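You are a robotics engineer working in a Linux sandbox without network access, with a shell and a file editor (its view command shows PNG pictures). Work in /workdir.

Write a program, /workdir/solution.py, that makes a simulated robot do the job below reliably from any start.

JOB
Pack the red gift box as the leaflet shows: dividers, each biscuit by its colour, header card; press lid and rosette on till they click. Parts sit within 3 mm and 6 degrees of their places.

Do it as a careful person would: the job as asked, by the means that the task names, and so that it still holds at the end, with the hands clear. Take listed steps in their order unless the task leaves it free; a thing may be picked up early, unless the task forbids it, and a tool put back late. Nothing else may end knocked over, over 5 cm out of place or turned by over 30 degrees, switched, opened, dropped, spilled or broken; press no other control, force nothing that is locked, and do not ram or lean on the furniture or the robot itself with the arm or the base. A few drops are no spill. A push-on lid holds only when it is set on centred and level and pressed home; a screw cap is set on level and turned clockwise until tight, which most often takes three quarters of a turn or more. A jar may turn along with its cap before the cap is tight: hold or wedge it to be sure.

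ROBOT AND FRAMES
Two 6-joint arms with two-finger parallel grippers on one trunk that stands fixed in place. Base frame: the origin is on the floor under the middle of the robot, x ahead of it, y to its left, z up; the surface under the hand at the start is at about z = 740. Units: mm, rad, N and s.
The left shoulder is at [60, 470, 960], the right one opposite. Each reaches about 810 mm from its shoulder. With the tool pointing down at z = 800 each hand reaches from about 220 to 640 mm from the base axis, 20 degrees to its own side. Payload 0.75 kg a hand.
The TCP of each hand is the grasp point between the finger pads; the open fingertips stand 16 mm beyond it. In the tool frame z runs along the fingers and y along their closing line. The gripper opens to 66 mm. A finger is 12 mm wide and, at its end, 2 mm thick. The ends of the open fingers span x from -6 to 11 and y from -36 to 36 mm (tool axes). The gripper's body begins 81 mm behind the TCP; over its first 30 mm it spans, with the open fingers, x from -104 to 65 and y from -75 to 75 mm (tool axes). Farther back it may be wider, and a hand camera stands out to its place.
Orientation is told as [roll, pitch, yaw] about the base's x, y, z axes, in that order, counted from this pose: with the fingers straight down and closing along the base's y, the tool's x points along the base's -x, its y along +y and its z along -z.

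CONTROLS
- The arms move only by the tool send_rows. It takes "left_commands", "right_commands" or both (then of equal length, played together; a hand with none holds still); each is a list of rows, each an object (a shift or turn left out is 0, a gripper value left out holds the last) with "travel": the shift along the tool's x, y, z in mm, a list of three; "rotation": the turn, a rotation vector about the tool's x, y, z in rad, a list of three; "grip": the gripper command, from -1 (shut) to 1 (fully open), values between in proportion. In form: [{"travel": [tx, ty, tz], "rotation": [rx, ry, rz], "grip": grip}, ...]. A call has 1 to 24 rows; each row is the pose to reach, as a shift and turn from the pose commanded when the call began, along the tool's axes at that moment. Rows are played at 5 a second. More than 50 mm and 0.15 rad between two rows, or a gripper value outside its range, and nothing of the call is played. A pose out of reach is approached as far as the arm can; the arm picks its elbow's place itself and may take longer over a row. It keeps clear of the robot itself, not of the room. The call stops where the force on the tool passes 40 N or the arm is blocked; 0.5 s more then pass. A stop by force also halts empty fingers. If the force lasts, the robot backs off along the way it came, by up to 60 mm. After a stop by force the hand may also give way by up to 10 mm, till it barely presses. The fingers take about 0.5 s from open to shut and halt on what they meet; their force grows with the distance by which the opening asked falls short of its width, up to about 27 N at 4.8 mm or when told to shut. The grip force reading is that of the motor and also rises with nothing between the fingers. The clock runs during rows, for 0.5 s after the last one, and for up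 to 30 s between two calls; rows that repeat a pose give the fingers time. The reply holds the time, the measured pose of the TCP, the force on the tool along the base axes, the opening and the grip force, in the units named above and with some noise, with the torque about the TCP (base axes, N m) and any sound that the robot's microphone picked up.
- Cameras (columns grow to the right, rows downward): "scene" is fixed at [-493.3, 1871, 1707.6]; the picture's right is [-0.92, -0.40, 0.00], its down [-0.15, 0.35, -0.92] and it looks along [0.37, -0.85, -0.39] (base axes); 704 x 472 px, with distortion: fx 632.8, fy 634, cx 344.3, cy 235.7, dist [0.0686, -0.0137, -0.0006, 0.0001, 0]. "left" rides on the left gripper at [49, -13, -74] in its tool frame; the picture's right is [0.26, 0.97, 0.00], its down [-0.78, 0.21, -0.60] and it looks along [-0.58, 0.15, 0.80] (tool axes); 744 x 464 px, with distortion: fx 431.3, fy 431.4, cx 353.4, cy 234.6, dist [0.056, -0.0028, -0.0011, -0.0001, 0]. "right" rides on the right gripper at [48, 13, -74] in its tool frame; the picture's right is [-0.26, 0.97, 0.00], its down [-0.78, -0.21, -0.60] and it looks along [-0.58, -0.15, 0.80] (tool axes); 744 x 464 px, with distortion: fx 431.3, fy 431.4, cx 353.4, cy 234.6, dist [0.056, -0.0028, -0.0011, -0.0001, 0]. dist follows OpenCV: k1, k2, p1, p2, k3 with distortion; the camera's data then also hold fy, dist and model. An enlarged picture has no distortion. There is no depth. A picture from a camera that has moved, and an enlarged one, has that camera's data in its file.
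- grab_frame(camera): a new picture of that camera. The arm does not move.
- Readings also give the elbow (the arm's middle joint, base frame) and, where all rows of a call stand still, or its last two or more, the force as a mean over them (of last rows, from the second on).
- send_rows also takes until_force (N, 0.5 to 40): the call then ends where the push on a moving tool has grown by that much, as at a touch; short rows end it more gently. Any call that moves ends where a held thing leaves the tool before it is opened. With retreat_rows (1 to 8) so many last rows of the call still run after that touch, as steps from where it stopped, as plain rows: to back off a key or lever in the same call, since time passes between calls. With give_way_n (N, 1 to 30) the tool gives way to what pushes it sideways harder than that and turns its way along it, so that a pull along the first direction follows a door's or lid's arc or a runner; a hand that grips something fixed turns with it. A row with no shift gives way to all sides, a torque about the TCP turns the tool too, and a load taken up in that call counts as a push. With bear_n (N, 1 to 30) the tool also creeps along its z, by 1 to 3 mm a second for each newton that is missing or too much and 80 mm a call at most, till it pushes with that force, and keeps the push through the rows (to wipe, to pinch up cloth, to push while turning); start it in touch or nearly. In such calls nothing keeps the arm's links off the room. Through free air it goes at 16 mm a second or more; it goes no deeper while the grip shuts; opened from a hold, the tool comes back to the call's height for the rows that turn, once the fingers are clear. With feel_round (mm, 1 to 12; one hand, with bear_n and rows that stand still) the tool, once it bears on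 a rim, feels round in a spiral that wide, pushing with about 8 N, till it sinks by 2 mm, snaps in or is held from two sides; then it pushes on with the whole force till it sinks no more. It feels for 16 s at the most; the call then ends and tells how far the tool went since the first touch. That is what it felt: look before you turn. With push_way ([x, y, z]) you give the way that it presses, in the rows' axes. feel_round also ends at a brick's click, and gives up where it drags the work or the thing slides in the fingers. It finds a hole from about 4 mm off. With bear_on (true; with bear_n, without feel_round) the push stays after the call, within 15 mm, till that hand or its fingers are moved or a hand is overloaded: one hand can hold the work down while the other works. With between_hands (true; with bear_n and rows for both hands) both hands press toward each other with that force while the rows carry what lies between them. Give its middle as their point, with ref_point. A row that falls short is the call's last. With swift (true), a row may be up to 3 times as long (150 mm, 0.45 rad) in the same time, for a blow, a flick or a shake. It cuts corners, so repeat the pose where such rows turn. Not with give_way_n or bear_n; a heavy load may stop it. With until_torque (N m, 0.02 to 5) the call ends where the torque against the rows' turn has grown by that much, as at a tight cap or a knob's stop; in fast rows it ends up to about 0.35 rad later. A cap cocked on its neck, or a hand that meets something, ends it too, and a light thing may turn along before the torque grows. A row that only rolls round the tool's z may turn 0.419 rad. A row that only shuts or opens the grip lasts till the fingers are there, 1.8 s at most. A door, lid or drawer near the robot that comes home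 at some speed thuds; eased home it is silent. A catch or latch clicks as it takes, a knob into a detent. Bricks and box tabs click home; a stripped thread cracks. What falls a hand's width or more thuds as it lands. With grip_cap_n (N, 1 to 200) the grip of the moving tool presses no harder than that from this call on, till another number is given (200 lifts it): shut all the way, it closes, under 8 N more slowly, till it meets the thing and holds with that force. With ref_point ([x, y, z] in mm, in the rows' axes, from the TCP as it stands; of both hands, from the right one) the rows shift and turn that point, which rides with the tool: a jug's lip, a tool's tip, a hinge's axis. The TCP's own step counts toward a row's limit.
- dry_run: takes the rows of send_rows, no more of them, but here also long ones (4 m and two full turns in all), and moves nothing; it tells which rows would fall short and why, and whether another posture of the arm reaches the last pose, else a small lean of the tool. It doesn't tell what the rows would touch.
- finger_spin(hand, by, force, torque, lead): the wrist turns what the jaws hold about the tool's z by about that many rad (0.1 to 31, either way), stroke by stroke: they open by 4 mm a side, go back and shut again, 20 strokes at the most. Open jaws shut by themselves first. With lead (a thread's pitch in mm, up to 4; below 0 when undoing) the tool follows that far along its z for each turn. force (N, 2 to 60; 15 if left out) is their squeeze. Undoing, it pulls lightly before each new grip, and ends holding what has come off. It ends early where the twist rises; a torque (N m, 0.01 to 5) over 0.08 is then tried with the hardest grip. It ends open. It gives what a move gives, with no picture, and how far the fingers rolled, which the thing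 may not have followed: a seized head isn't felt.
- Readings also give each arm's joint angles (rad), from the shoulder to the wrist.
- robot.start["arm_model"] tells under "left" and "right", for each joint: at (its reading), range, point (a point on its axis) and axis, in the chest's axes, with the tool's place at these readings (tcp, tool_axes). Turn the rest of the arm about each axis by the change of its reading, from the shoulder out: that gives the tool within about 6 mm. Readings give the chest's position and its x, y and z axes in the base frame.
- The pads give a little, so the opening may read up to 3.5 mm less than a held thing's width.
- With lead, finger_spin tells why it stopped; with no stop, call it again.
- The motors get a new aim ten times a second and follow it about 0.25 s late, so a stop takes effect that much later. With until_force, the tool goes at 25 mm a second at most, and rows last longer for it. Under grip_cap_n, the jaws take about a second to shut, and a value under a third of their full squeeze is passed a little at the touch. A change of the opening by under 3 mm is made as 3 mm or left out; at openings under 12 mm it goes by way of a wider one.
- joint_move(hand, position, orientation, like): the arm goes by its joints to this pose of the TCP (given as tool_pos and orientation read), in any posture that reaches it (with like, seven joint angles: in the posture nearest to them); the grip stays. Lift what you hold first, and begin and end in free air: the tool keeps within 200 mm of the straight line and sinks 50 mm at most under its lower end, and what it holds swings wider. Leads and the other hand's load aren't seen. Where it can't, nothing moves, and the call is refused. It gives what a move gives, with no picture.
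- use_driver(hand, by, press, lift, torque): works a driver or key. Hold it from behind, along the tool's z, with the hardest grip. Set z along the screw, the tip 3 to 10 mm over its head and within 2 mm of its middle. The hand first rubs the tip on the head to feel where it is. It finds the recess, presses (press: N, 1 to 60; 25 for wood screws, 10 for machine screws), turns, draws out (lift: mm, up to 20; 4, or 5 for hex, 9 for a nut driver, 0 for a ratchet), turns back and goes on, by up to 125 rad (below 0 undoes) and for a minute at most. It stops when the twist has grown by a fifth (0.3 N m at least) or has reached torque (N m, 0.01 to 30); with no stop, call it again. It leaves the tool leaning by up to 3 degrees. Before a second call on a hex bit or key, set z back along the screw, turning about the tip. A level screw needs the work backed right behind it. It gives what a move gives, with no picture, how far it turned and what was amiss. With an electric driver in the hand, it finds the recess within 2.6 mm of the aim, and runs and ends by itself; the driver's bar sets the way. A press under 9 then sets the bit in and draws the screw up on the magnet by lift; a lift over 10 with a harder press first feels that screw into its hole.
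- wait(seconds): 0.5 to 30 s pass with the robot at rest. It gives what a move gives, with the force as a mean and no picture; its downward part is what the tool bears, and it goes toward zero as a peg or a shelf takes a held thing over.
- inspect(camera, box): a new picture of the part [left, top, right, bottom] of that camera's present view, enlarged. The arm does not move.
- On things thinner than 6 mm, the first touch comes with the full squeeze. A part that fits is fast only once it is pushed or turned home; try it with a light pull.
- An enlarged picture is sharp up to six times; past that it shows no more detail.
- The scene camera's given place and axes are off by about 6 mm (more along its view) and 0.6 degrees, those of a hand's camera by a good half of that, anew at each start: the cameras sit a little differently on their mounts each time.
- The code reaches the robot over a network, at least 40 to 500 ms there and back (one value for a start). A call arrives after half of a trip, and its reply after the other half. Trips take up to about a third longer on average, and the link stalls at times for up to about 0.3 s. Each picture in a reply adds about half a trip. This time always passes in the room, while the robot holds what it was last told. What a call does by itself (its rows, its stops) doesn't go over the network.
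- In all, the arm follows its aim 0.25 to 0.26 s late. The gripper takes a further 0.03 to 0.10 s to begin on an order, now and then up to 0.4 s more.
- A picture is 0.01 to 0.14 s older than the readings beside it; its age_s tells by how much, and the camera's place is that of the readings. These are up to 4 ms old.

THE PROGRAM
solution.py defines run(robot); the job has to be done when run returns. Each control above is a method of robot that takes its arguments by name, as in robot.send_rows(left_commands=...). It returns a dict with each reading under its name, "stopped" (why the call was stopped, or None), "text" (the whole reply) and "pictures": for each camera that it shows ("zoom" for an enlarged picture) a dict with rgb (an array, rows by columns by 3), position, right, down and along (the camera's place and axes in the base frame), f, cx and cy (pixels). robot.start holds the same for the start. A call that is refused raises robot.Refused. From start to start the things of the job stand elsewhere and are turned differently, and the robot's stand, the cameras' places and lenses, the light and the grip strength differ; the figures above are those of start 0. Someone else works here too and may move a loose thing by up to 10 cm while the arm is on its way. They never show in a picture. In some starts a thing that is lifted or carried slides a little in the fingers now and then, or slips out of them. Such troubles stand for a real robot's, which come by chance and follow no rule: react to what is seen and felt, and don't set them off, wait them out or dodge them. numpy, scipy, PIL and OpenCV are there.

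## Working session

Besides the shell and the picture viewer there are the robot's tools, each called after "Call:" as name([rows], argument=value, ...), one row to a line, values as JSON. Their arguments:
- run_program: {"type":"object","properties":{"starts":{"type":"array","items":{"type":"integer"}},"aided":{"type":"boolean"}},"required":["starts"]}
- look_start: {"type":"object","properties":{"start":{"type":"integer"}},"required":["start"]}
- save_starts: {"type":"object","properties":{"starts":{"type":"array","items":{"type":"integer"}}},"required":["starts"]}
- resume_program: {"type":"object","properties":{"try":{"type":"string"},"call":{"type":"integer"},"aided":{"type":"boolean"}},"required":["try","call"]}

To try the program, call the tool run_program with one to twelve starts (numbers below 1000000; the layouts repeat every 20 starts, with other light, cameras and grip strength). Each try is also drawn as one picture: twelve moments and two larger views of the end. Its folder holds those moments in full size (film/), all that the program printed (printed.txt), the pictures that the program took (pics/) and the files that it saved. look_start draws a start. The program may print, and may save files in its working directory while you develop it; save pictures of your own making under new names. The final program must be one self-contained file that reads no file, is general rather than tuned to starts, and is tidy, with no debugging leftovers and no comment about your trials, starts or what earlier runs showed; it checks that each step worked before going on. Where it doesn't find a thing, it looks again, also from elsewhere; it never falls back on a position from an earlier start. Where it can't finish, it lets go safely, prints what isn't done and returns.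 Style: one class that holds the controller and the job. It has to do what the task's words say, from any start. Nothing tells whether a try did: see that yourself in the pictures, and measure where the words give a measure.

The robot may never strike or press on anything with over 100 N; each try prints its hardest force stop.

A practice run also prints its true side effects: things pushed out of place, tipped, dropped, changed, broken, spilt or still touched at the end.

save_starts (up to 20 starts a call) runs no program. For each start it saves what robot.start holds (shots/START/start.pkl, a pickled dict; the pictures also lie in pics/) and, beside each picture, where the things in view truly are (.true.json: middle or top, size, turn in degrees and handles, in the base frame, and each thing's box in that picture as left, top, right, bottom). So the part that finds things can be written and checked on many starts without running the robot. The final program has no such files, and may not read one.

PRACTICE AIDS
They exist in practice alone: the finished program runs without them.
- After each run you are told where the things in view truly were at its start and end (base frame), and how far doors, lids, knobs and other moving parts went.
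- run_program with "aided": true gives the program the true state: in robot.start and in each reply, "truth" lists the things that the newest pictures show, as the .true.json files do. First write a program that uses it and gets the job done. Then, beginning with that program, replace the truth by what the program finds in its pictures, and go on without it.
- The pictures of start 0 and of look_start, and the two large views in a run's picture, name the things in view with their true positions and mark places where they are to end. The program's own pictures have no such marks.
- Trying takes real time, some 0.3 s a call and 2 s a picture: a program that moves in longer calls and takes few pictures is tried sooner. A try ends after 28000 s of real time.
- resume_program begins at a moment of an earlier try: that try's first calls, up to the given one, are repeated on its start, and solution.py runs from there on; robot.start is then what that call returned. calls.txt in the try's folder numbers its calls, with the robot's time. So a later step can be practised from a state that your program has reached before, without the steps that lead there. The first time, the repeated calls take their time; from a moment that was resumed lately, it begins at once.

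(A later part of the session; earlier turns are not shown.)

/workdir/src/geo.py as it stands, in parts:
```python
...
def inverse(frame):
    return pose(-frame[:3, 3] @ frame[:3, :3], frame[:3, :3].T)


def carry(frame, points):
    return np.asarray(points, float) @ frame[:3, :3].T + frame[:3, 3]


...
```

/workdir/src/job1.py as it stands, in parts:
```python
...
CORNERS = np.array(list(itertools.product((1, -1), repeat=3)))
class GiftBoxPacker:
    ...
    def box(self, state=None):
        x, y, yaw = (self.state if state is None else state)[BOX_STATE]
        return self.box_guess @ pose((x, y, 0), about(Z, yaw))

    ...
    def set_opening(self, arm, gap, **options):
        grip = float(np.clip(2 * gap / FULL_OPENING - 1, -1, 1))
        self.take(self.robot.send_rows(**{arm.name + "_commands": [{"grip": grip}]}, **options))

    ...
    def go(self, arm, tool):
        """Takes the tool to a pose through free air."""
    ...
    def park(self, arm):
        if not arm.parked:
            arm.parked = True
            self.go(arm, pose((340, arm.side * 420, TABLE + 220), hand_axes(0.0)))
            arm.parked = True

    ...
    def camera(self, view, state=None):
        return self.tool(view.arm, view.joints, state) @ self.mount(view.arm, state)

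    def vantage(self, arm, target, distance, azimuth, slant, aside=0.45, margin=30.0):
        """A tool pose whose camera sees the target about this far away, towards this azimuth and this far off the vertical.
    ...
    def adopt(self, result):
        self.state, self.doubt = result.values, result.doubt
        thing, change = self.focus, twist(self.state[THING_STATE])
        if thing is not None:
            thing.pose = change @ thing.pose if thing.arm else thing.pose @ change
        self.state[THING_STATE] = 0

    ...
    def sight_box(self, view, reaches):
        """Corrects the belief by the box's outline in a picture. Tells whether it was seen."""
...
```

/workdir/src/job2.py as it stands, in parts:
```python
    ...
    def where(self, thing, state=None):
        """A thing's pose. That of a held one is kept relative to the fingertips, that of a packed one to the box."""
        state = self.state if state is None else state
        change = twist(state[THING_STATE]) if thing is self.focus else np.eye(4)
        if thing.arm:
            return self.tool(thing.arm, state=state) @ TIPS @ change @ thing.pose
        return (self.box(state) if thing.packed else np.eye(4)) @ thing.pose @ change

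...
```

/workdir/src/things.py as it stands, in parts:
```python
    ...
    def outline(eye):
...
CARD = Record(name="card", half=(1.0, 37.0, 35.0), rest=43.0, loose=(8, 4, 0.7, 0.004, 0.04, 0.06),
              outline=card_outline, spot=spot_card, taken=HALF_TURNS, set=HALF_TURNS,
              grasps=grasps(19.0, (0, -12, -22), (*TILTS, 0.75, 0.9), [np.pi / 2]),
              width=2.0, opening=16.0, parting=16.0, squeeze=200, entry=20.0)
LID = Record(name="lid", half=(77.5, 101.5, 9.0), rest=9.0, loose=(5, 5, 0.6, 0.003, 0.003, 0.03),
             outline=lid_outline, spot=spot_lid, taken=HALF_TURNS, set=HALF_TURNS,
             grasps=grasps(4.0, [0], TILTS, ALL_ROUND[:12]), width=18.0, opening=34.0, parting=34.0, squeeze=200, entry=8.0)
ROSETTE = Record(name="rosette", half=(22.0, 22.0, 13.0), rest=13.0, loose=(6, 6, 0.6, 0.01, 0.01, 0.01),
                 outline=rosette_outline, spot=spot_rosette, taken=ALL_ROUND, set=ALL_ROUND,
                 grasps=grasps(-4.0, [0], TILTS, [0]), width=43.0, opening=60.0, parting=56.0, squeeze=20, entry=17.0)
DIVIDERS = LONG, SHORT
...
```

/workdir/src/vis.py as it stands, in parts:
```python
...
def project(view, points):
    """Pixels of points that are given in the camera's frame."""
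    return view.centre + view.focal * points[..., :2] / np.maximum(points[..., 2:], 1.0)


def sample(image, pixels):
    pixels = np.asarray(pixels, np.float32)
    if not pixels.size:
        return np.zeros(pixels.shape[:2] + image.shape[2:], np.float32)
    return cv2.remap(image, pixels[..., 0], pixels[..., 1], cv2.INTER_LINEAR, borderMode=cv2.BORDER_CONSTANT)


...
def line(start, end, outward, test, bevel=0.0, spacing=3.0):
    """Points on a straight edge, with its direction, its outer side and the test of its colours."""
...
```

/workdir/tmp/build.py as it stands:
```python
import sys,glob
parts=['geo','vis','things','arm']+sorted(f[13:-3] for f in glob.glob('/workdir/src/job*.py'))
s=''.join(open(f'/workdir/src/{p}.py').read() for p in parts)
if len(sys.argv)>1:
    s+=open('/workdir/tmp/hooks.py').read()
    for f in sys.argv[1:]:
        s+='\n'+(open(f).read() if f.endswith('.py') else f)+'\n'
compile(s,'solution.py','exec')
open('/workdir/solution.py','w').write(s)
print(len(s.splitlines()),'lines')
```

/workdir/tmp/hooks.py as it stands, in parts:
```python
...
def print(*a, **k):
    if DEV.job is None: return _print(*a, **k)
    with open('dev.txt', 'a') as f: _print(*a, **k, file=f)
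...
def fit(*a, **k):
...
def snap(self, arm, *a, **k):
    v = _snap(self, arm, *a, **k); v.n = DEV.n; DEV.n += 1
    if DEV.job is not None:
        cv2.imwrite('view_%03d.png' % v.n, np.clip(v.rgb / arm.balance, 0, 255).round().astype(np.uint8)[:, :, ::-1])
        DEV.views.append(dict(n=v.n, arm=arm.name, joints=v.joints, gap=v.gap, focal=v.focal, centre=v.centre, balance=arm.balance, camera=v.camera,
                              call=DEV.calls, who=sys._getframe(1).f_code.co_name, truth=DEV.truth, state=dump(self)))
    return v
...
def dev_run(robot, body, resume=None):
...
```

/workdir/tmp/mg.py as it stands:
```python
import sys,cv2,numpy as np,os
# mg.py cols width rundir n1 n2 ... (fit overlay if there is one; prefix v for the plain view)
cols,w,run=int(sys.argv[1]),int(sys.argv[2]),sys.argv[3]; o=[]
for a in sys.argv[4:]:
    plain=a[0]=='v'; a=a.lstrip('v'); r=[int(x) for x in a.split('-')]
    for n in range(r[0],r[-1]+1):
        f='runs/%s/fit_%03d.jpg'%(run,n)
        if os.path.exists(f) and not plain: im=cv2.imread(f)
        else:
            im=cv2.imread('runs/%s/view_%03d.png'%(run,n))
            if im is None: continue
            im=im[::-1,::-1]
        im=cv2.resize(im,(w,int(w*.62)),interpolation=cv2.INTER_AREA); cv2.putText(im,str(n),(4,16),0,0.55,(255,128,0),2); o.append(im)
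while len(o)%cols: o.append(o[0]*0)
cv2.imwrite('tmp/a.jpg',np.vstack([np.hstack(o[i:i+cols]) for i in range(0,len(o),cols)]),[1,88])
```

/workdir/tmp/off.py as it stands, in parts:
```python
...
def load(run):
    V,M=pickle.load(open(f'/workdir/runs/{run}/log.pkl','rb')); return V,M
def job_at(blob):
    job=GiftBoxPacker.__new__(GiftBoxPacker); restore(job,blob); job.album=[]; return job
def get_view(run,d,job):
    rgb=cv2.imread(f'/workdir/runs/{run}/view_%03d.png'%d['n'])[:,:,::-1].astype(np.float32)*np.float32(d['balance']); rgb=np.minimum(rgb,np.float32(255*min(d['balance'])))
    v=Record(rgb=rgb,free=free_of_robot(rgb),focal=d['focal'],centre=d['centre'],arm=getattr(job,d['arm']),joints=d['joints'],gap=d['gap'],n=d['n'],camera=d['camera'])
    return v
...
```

View /workdir/start0/pics/000_scene.png

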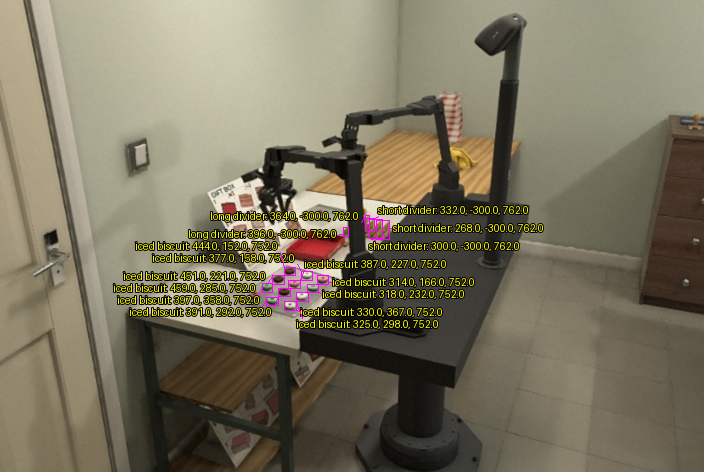

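```bash
cd /workdir && ls; ls runs/022_start3 | head -20; tail -60 runs/022_start3/dev.txt; ls shots | head -30; cat shots/3/pics/*scene*.true.json | head -c 3000
```

```text
pics
runs
shots
solution.py
src
start0
tmp
calls.txt
dev.txt
film
film.png
fit_000.jpg
fit_001.jpg
fit_002.jpg
fit_003.jpg
fit_004.jpg
fit_005.jpg
fit_006.jpg
fit_007.jpg
fit_008.jpg
fit_009.jpg
fit_010.jpg
fit_011.jpg
fit_012.jpg
fit_013.jpg
fit_014.jpg
fit_015.jpg
   slide True [-1.0 -0.6 -1.6 | -0.2 0.1 0.1] [ 2.  1. -2.] gap 42.4 call 430
   sight False v20 18/40 rest 143/183 s2 29% in box [-47.7 -71.5 12.0 | 0.0 0.0 45.0] 
== mark step8 call 432 t 750 view 21 cpu 22
PICK biscuit pink left cost 0.8 at [440. 283.] offset 0.0 tilt 0.00 call 438 view 23
   sight True v23 66/68 rest 0/0 s1 94% in box [-3.8 385.5 12.9 | 0.2 -0.3 -30.0] 
   slide True [-1.0 -0.3 -0.2 | 0.0 0.0 -0.1] [-0. -0. -0.] gap 52.1 call 443
   settle 1 True [-0.8 -0.1 -0.1 | 0.0 0.0 0.1]
   slide True [-0.1 0.5 -0.7 | 0.1 -0.0 0.1] [-1. -0. -2.] gap 52.1 call 445
   settle 0 True [-0.1 0.5 -0.7 | 0.1 -0.0 0.1]
   slide True [-0.2 0.5 -1.3 | 0.0 0.1 -0.2] [10. -5. -3.] gap 36.2 call 447
   slide True [1.5 -0.8 2.7 | -0.2 -0.1 0.2] [ 2. -2.  4.] gap 36.2 call 449
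   slide True [-0.5 -0.1 -3.8 | 0.2 0.2 -0.0] [-1.  0. -2.] gap 52.1 call 451
PICK biscuit pink right cost 1.7 at [333.76  67.27] offset 0.0 tilt 0.15 call 451 view 24
   sight True v24 60/61 rest 0/0 s1 100% in box [-109.4 169.9 13.5 | -0.5 0.1 60.1] 
   slide True [-1.7 -1.7 -2.9 | -0.2 0.1 0.1] [ 6. 11. -2.] gap 52.1 call 457
   settle 7 True [-1.2 -1.0 -2.8 | 0.2 -0.1 -0.0]
   slide True [0.5 1.0 0.5 | 0.2 -0.1 -0.0] [ 4.  8. -0.] gap 52.1 call 465
   settle 1 True [0.2 -0.0 -0.3 | 0.0 -0.0 0.1]
   slide True [-0.8 -0.9 -0.2 | -0.4 0.2 0.0] [ -6. -14.  -2.] gap 35.9 call 468
   sight True v25 54/49 rest 70/108 s8 113% in box [-2.8 70.8 54.1 | -0.4 0.5 44.9] in hand [-0.9 0.2 0.3 | 0.5 0.4 -0.1]
   drop 22
   slide True [-1.3 -1.0 1.9 | 0.1 0.0 -0.0] [-3. -4.  0.] gap 35.9 call 471
   settle 6 True [-0.0 -0.1 0.4 | 0.5 -0.6 -0.0]
   slide True [-0.2 -0.1 -2.3 | -0.3 -0.0 -0.0] [ 9.  9. -0.] gap 35.9 call 478
   sight True v26 31/29 rest 62/81 s10 110% in box [-0.5 70.6 33.0 | -0.3 0.5 45.1] in hand [-0.7 0.2 -0.0 | 0.6 0.7 -0.1]
   settle 2 True [-0.4 0.4 -0.7 | -0.1 0.1 -0.2]
   slide True [-0.9 -0.9 -2.7 | -0.1 0.1 0.0] [ 7.  8. -1.] gap 41.9 call 483
   sight True v27 28/31 rest 86/118 s6 95% in box [1.2 73.8 12.3 | -0.0 -0.4 45.0] 
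== mark step9 call 485 t 845 view 28 cpu 30
PICK biscuit green left cost 2.8 at [450.5 218.5] offset 0.0 tilt 0.45 call 485 view 28
   sight True v28 58/55 rest 0/0 s0 107% in box [7.9 320.1 11.9 | 0.1 -0.3 -45.0] 
   slide True [-0.7 1.7 0.0 | 0.2 0.0 0.0] [-1.  2. -0.] gap 51.0 call 490
   settle 1 True [0.4 0.2 0.6 | 0.1 -0.5 0.0]
   slide True [-1.4 -0.4 -2.5 | 0.1 -0.0 -0.3] [ 1. -1. -1.] gap 51.0 call 492
   settle 6 True [-0.5 -0.1 0.7 | 0.2 -0.1 0.3]
   slide True [-0.4 -0.7 -0.1 | -0.1 0.0 0.1] [ 1. -2.  0.] gap 36.5 call 500
   sight True v29 59/45 rest 113/176 s9 127% in box [-0.1 25.2 58.8 | -1.2 -1.9 -44.9] in hand [1.3 -0.2 0.3 | -0.1 -1.6 0.0]
   drop 21
   slide True [0.4 -0.2 3.7 | -0.2 -0.1 0.1] [-7.  8.  0.] gap 36.5 call 504
   settle 3 True [-0.8 0.4 -1.1 | -0.2 0.1 0.1]
   slide True [1.3 -1.3 1.5 | -0.1 -0.2 0.1] [  7. -10.  -2.] gap 36.5 call 508
   sight True v30 51/40 rest 73/80 s3 131% in box [1.7 22.8 33.7 | -0.3 -0.7 -44.9] in hand [1.2 -0.2 0.3 | -0.1 -2.0 0.0]
   settle 7 False [-1.4 0.3 -3.4 | -0.3 0.2 -0.2]
   slide True [0.4 -1.4 5.8 | -0.2 -0.2 0.1] [-13.  17.  -2.] gap 42.4 call 518
   sight True v31 32/29 rest 122/199 s2 99% in box [0.1 22.8 11.9 | 0.1 -0.1 -45.0] 
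== mark step10 call 520 t 903 view 32 cpu 32
PICK biscuit white right cost 1.8 at [404.   74.5] offset 0.0 tilt 0.30 call 520 view 32
   sight True v32 65/66 rest 0/0 s10 100% in box [-35.2 181.6 8.1 | -0.2 0.4 59.9] 
   slide True [0.1 -0.2 -0.3 | -0.2 0.1 0.0] [-10. -16.   0.] gap 51.8 call 528
   settle 0 True [0.1 -0.2 -0.3 | -0.2 0.1 0.0]
  dev_run:1553
  <lambda>:1558
  steps:1544
  accomplish:1441
  pick:1518
  pick:1300
  g:1505
  slide:877
 RuntimeError('the right arm cannot reach along its way')
calls 528 views 33 cpu 33
0
1
10
11
12
13
14
15
16
17
18
19
2
3
4
5
6
7
8
9
{"time_s": 0.0, "things": [{"name": "long divider", "centre": [364.0, -350.0, 762.0], "size": [190.0, 2.0, 28.0], "yaw": -90.0, "tilt": 0, "foot_top_z": [748.0, 776.0], "box": [361, 141, 391, 193]}, {"name": "long divider", "centre": [396.0, -350.0, 762.0], "size": [190.0, 2.0, 28.0], "yaw": -90.0, "tilt": 0, "foot_top_z": [748.0, 776.0], "box": [345, 139, 376, 190]}, {"name": "short divider", "centre": [268.0, -350.0, 762.0], "size": [141.0, 2.0, 28.0], "yaw": -90.0, "tilt": 0, "foot_top_z": [748.0, 776.0]}, {"name": "short divider", "centre": [300.0, -350.0, 762.0], "size": [141.0, 2.0, 28.0], "yaw": -90.0, "tilt": 0, "foot_top_z": [748.0, 776.0], "box": [399, 164, 409, 192]}, {"name": "short divider", "centre": [332.0, -350.0, 762.0], "size": [141.0, 2.0, 28.0], "yaw": -90.0, "tilt": 0, "foot_top_z": [748.0, 776.0], "box": [382, 147, 403, 189]}, {"name": "iced biscuit", "centre": [381.0, 205.0, 752.0], "size": [37.0, 37.0, 16.0], "yaw": -128.0, "tilt": 0, "foot_top_z": [744.0, 760.0], "box": [222, 335, 253, 359]}, {"name": "iced biscuit", "centre": [339.0, 63.0, 752.0], "size": [37.0, 37.0, 16.0], "yaw": -33.0, "tilt": 0, "foot_top_z": [744.0, 760.0], "box": [297, 279, 323, 301]}, {"name": "iced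 biscuit", "centre": [326.0, 128.0, 752.0], "size": [37.0, 37.0, 16.0], "yaw": -16.0, "tilt": 0, "foot_top_z": [744.0, 760.0], "box": [288, 307, 315, 330]}, {"name": "iced biscuit", "centre": [303.0, 262.0, 752.0], "size": [37.0, 37.0, 16.0], "yaw": 45.0, "tilt": 0, "foot_top_z": [744.0, 760.0], "box": [260, 377, 292, 408]}, {"name": "iced biscuit", "centre": [394.0, 142.0, 752.0], "size": [37.0, 37.0, 16.0], "yaw": 37.0, "tilt": 0, "foot_top_z": [744.0, 760.0], "box": [237, 303, 264, 327]}, {"name": "iced biscuit", "centre": [369.0, 270.0, 752.0], "size": [37.0, 37.0, 16.0], "yaw": 174.0, "tilt": 0, "foot_top_z": [744.0, 760.0], "box": [204, 370, 236, 398]}, {"name": "iced biscuit", "centre": [316.0, 193.0, 752.0], "size": [37.0, 37.0, 16.0], "yaw": -35.0, "tilt": 0, "foot_top_z": [744.0, 760.0], "box": [274, 339, 305, 364]}, {"name": "iced biscuit", "centre": [457.0, 152.0, 752.0], "size": [37.0, 37.0, 16.0], "yaw": -82.0, "tilt": 0, "foot_top_z": [744.0, 760.0], "box": [191, 298, 219, 321]}, {"name": "iced biscuit", "centre": [448.0, 216.0, 752.0], "size": [37.0, 37.0, 16.0], "yaw": 138.0, "tilt": 0, "foot_top_z": [744.0, 760.0], "box": [171, 329, 201, 353]}, {"name": "iced biscuit", "centre": [403.0, 72.0, 752.0], "size": [37.0, 37.0, 16.0], "yaw": -102.0, "tilt": 0, "foot_top_z": [744.0, 760.0], "box": [254, 275, 280, 295]}, {"name": "iced biscuit", "centre": [469.0, 84.0, 752.0], "size": [37.0, 37.0, 16.0], "yaw": -110.0, "tilt": 0, "foot_top_z": [744.0, 760.0], "box": [209, 271, 235, 291]}]}
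```

```bash
cd /workdir; ls pics; cat runs/022_start3/printed.txt | head -50
```

```text
EXC RuntimeError('the right arm cannot reach along its way')
```

View /workdir/runs/022_start3/film.png

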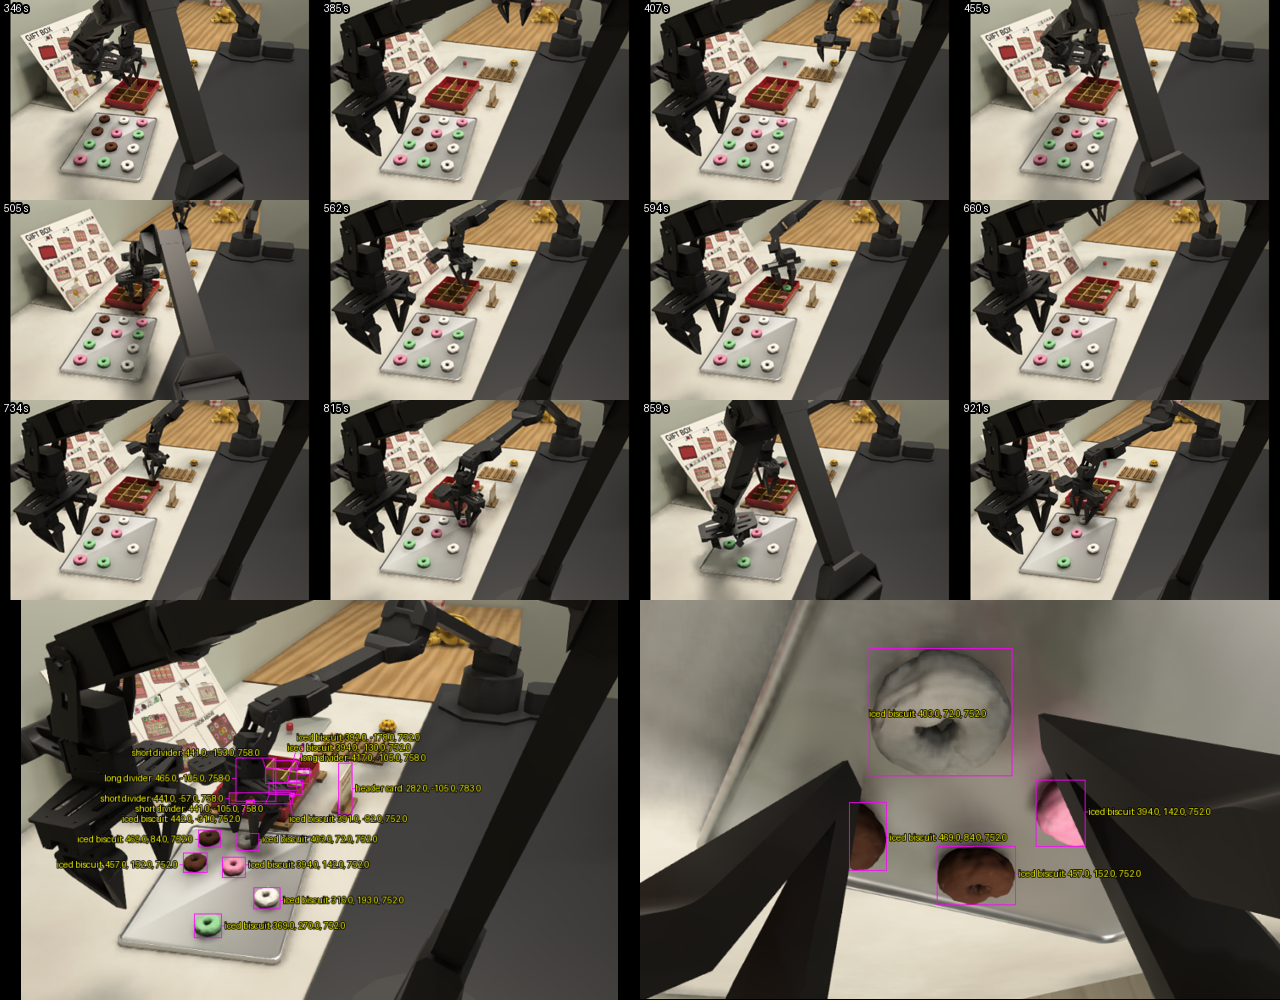

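```bash
cd /workdir && ls runs/011_start3 | grep view | wc -l; python tmp/mg.py 3 620 011_start3 v4-12
```

```text
31
```

View /workdir/tmp/a.jpg

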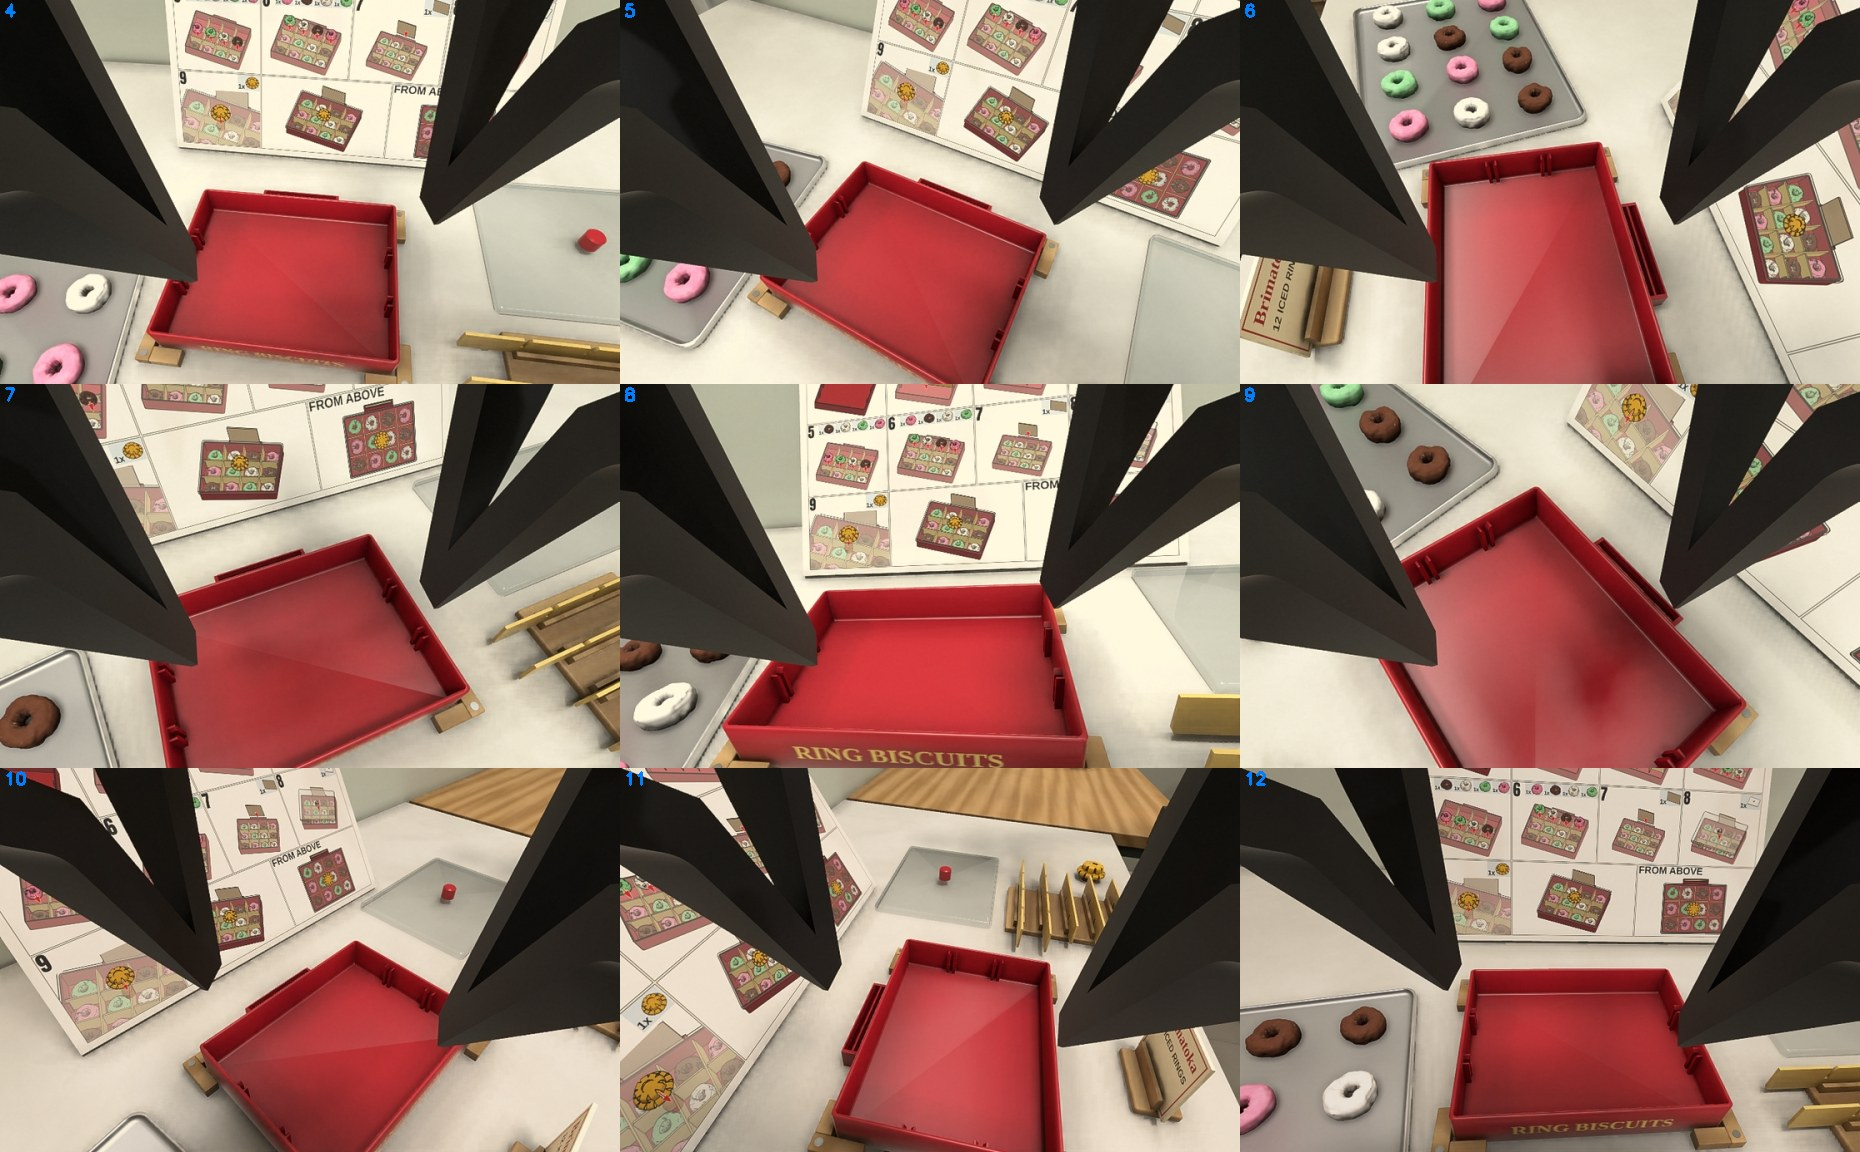

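```bash
cd /workdir && cat > tmp/exp9.py <<'E'
def body(job):
    for arm in job.arms: job.set_opening(arm, 66)
    job.park(job.right)
    P = carry(job.box(), (86, 0, 20))
    def look(arm, P, d, az, sl, half=(20,50,20), aside=0.45):
        tool = job.vantage(arm, P, d, az, sl, aside, 15)
        if tool is None: print('none', az, sl); return
        job.go(arm, tool); v = job.snap(arm); print(job.sight_box(v, (5,2.5,1)))
        v = job.snap(arm, P + CORNERS*half); print('view', v.n, v.camera[:3,3]-P)
    for az, sl in ((-1.5, 0.9), (-1.5, 0.4), (-2.0,0.8), (-0.6, 0.3)): look(job.left, P, 200, az, sl)
    card = [t for t in job.things if t.kind is CARD]
    print([job.where(t)[:3,3] for t in card])
    P = carry(job.box(), (-161, 0, 40))
    for az, sl in ((-0.5, 0.7), (-2.2, 0.9)): look(job.left, P, 220, az, sl, (20,45,45))
    job.park(job.left)
    P = carry(job.box(), (86, 0, 20))
    for az, sl in ((1.5, 0.9), (1.5, 0.4)): look(job.right, P, 200, az, sl)
    for t in job.things:
        if t.kind in (LID, ROSETTE):
            P = job.where(t)[:3,3]
            for az, sl in ((0.3,1.1),(1.3, 1.1)): look(job.right, P, 220, az, sl, np.add(t.kind.half, 5))
def run(robot): dev_run(robot, body, ('022_start3','step10'))
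E
python tmp/build.py tmp/exp9.py
```

```text
1580 lines
```

Call:
resume_program(try="022_start3", call=520)

```text
start 3: the program ran to its end; ended at 961 s after 41 calls; force stops 0; side effects: none; picture: runs/024_start3/film.png
truly, at the start (base frame, mm): long divider middle [364.0, -350.0, 762.0], turned -90.0 degrees; long divider middle [396.0, -350.0, 762.0], turned -90.0 degrees; short divider middle [268.0, -350.0, 762.0], turned -90.0 degrees; short divider middle [300.0, -350.0, 762.0], turned -90.0 degrees; short divider middle [332.0, -350.0, 762.0], turned -90.0 degrees; iced biscuit middle [381.0, 205.0, 752.0], turned -128.0 degrees; iced biscuit middle [339.0, 63.0, 752.0], turned -33.0 degrees; iced biscuit middle [326.0, 128.0, 752.0], turned -16.0 degrees; iced biscuit middle [303.0, 262.0, 752.0], turned 45.0 degrees; iced biscuit middle [394.0, 142.0, 752.0], turned 37.0 degrees; iced biscuit middle [369.0, 270.0, 752.0], turned 174.0 degrees; iced biscuit middle [316.0, 193.0, 752.0], turned -35.0 degrees; iced biscuit middle [457.0, 152.0, 752.0], turned -82.0 degrees; iced biscuit middle [448.0, 216.0, 752.0], turned 138.0 degrees; iced biscuit middle [403.0, 72.0, 752.0], turned -102.0 degrees; iced biscuit middle [469.0, 84.0, 752.0], turned -110.0 degrees
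truly, at the end (base frame, mm): long divider middle [465.0, -105.0, 758.0], turned -90.0 degrees; long divider middle [417.0, -105.0, 758.0], turned -90.0 degrees; short divider middle [441.0, -153.0, 758.0], turned -180.0 degrees; short divider middle [441.0, -57.0, 758.0], turned -179.0 degrees; short divider middle [441.0, -105.0, 758.0], turned -180.0 degrees; iced biscuit middle [394.0, -35.0, 752.0], turned -128.0 degrees; iced biscuit middle [391.0, -82.0, 752.0], turned -48.0 degrees; iced biscuit middle [394.0, -130.0, 752.0], turned 61.0 degrees; iced biscuit middle [392.0, -178.0, 752.0], turned 16.0 degrees; iced biscuit middle [394.0, 142.0, 752.0], turned 37.0 degrees; iced biscuit middle [369.0, 270.0, 752.0], turned 174.0 degrees; iced biscuit middle [316.0, 193.0, 752.0], turned -35.0 degrees; iced biscuit middle [457.0, 152.0, 752.0], turned -82.0 degrees; iced biscuit middle [440.0, -82.0, 752.0], turned 138.0 degrees; iced biscuit middle [403.0, 72.0, 752.0], turned -102.0 degrees; iced biscuit middle [469.0, 84.0, 752.0], turned -110.0 degrees
```

```bash
cd /workdir && cat runs/024_start3/dev.txt | grep -v fit; python tmp/mg.py 3 620 024_start3 v1 v3 v5 v7 v9 v11 v13 v15 v17 v19 v21 v23
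```

```text
False
view 1 [-69.76 167.71 141.57]
False
view 3 [-69.45 166.46 143.24]
True
view 5 [-27.19 219.61 154.97]
True
view 7 [-165.24   99.01  183.12]
[array([ 275.75, -103.25,  783.  ])]
True
view 9 [-131.51   57.48  166.34]
True
view 11 [ 92.92 145.97 135.59]
False
view 13 [ -25.69 -155.68  124.63]
False
view 15 [-38.   -71.26 185.23]
False
view 17 [-172.43  -92.05  100.13]
True
view 19 [ -65.21 -186.35   96.71]
True
view 21 [ -71.91 -140.83  155.32]
True
view 23 [ -17.12 -195.48   97.29]
calls 561 views 24 cpu 5
```

View /workdir/tmp/a.jpg

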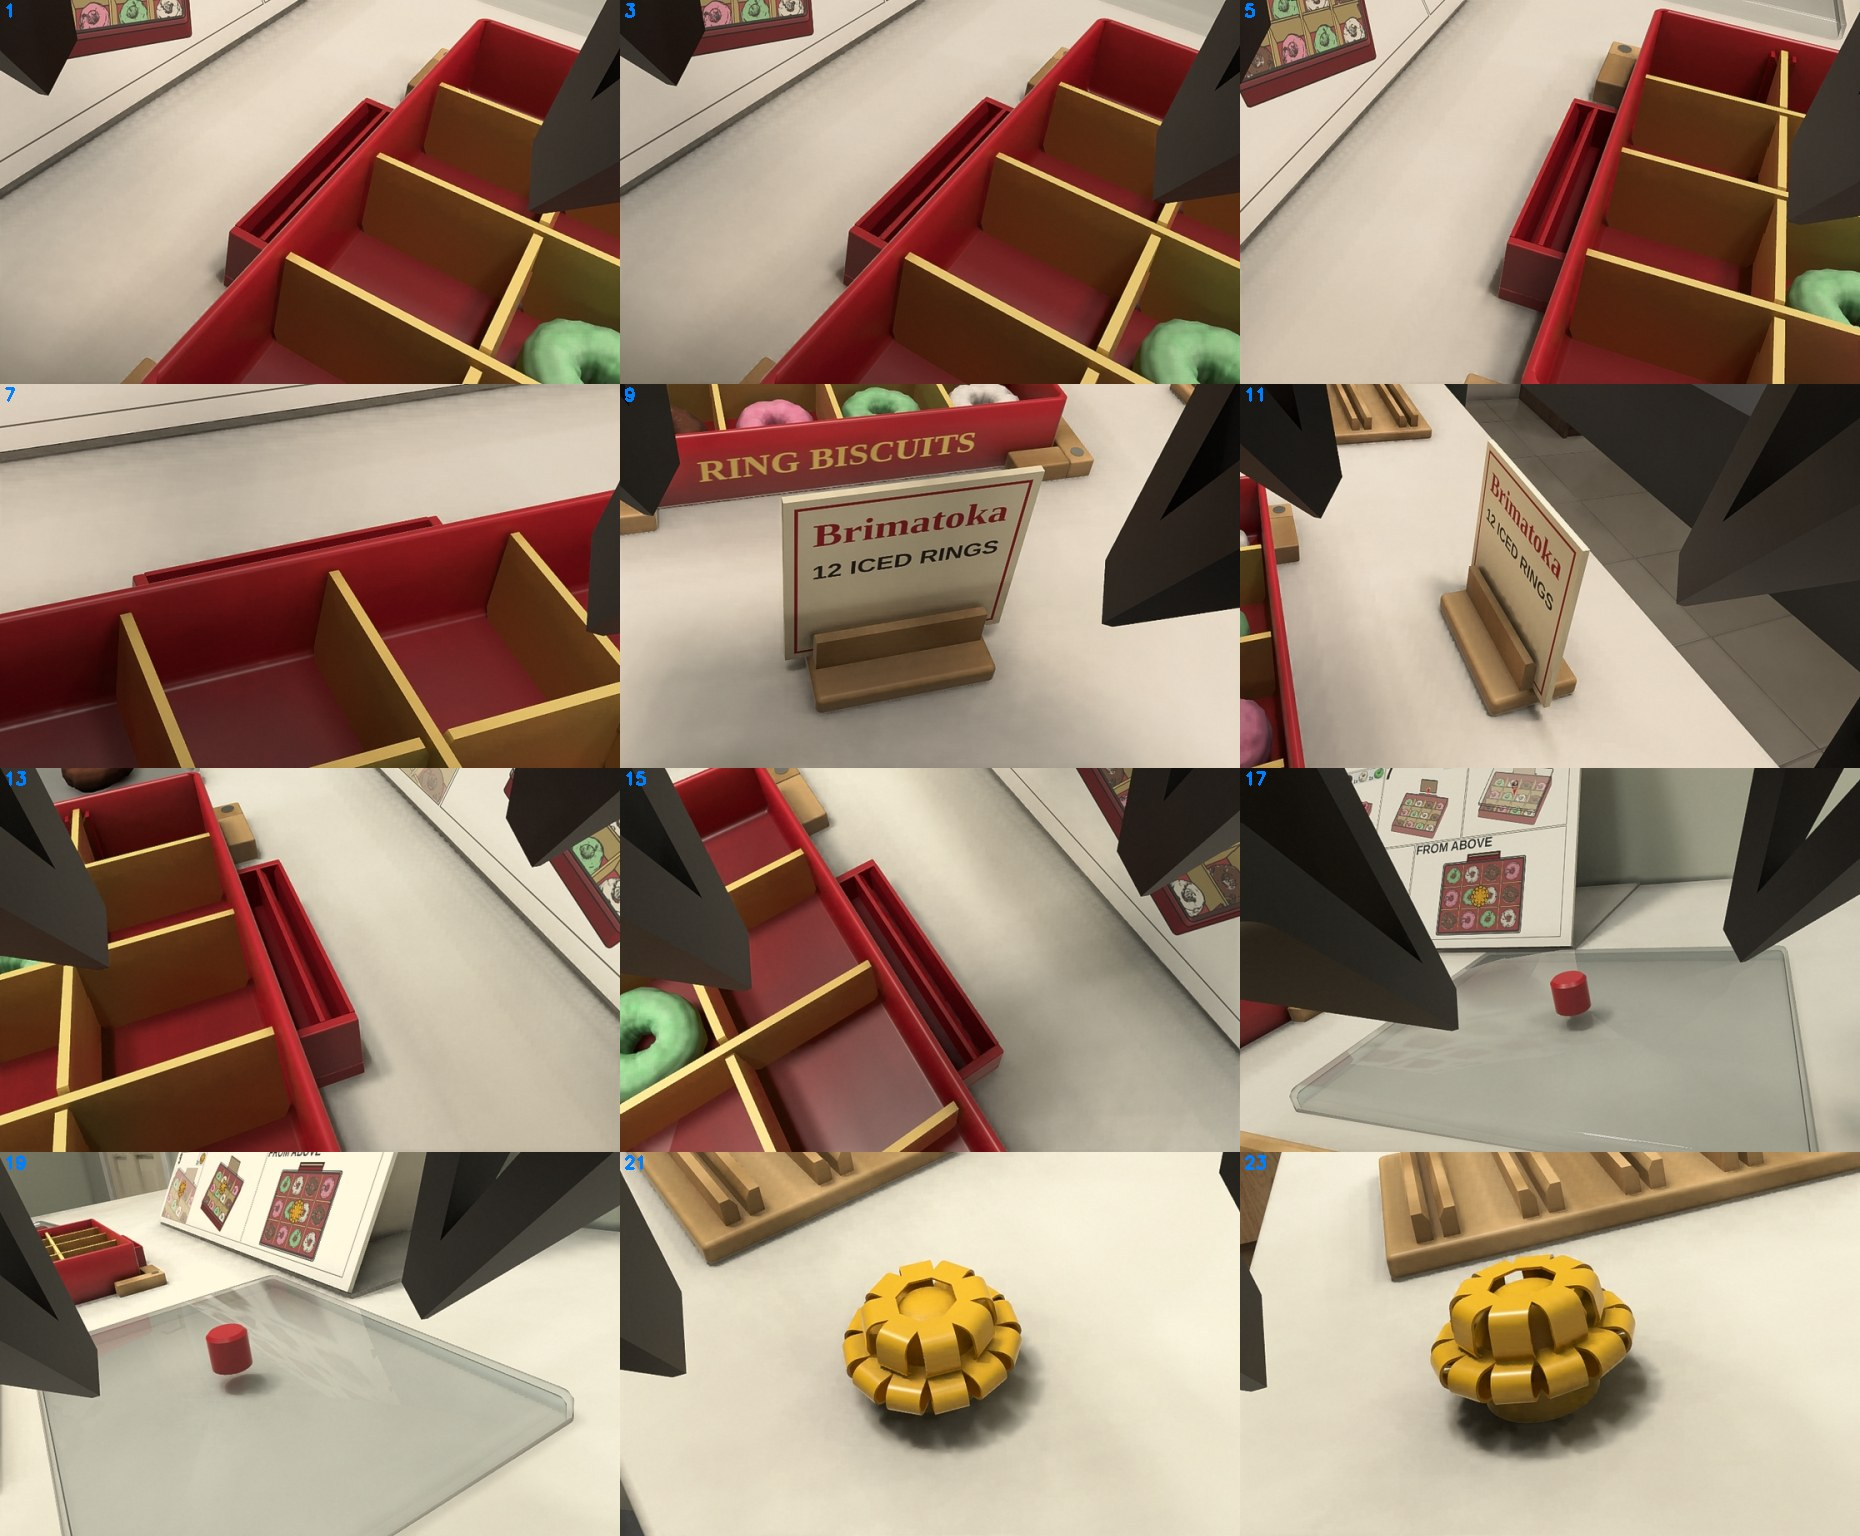

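```bash
cd /workdir && cat > tmp/t1.py <<'E'
exec(open('/workdir/tmp/off.py').read())
run='024_start3'; V,M=load(run)
def boxfit(job, views):
    shown=[o for o in job.things if o.packed and o.kind in DIVIDERS]
    outl=[job.outline(o) for o in shown]+[box_outline]
    def layout(state):
        fr=[job.where(o,state) for o in shown]+[job.box(state)]
        return [(v,o,inverse(job.camera(v,state))@f) for o,f in zip(outl,fr) for v in views]
    r=fit(layout,job.state,job.doubt,(5,2.5,1,0.7)); job.adopt(r); return r
cams={}
for n in (1,5,7,13,15):
    d=V[n]; job=job_at(d['state']); job.focus=None
    vs=[get_view(run,V[k],job) for k in (n-1,n)]
    r=boxfit(job,vs); cams[n]=(vs[1],inverse(job.box())@job.camera(vs[1]))
    print(n,r.hits[:,0].sum(),r.expected[:,0].sum())
rows=[]
for z in (20,22,24):
    row=[]
    for n,(v,C) in cams.items():
        xs=np.arange(66,98,0.1); ys=np.arange(-48,48,0.2)
        P=np.stack(np.broadcast_arrays(xs[None],ys[:,None],float(z)),-1)
        im=sample(v.rgb,project(v,carry(inverse(C),P)))
        im=np.clip((im/255)**0.6*255,0,255).astype(np.uint8)[:,:,::-1].copy()
        for x in range(70,98,5): cv2.line(im,(int((x-66)*10),0),(int((x-66)*10),14),(255,0,0),1); cv2.line(im,(int((x-66)*10),233),(int((x-66)*10),247),(255,255,0),1)
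        for y in (-40,40): cv2.line(im,(0,int((y+48)*5)),(320,int((y+48)*5)),(255,255,0),1)
        row.append(im)
    rows.append(np.hstack(row))
cv2.imwrite('tmp/a.jpg',np.vstack(rows))
E
python tmp/t1.py
```

```text
   fit boxfit<<module> v0 4/4 rest 172/234 s6 137%
1 176.0 238.0
   fit boxfit<<module> v4 1/1 rest 171/263 s13 249%
5 172.0 264.0
   fit boxfit<<module> v6 16/16 rest 167/243 s13 109%
7 183.0 259.0
   fit boxfit<<module> v12 1/2 rest 167/211 s18 124%
13 168.0 213.0
   fit boxfit<<module> v14 13/12 rest 112/160 s9 120%
15 125.0 172.0
```

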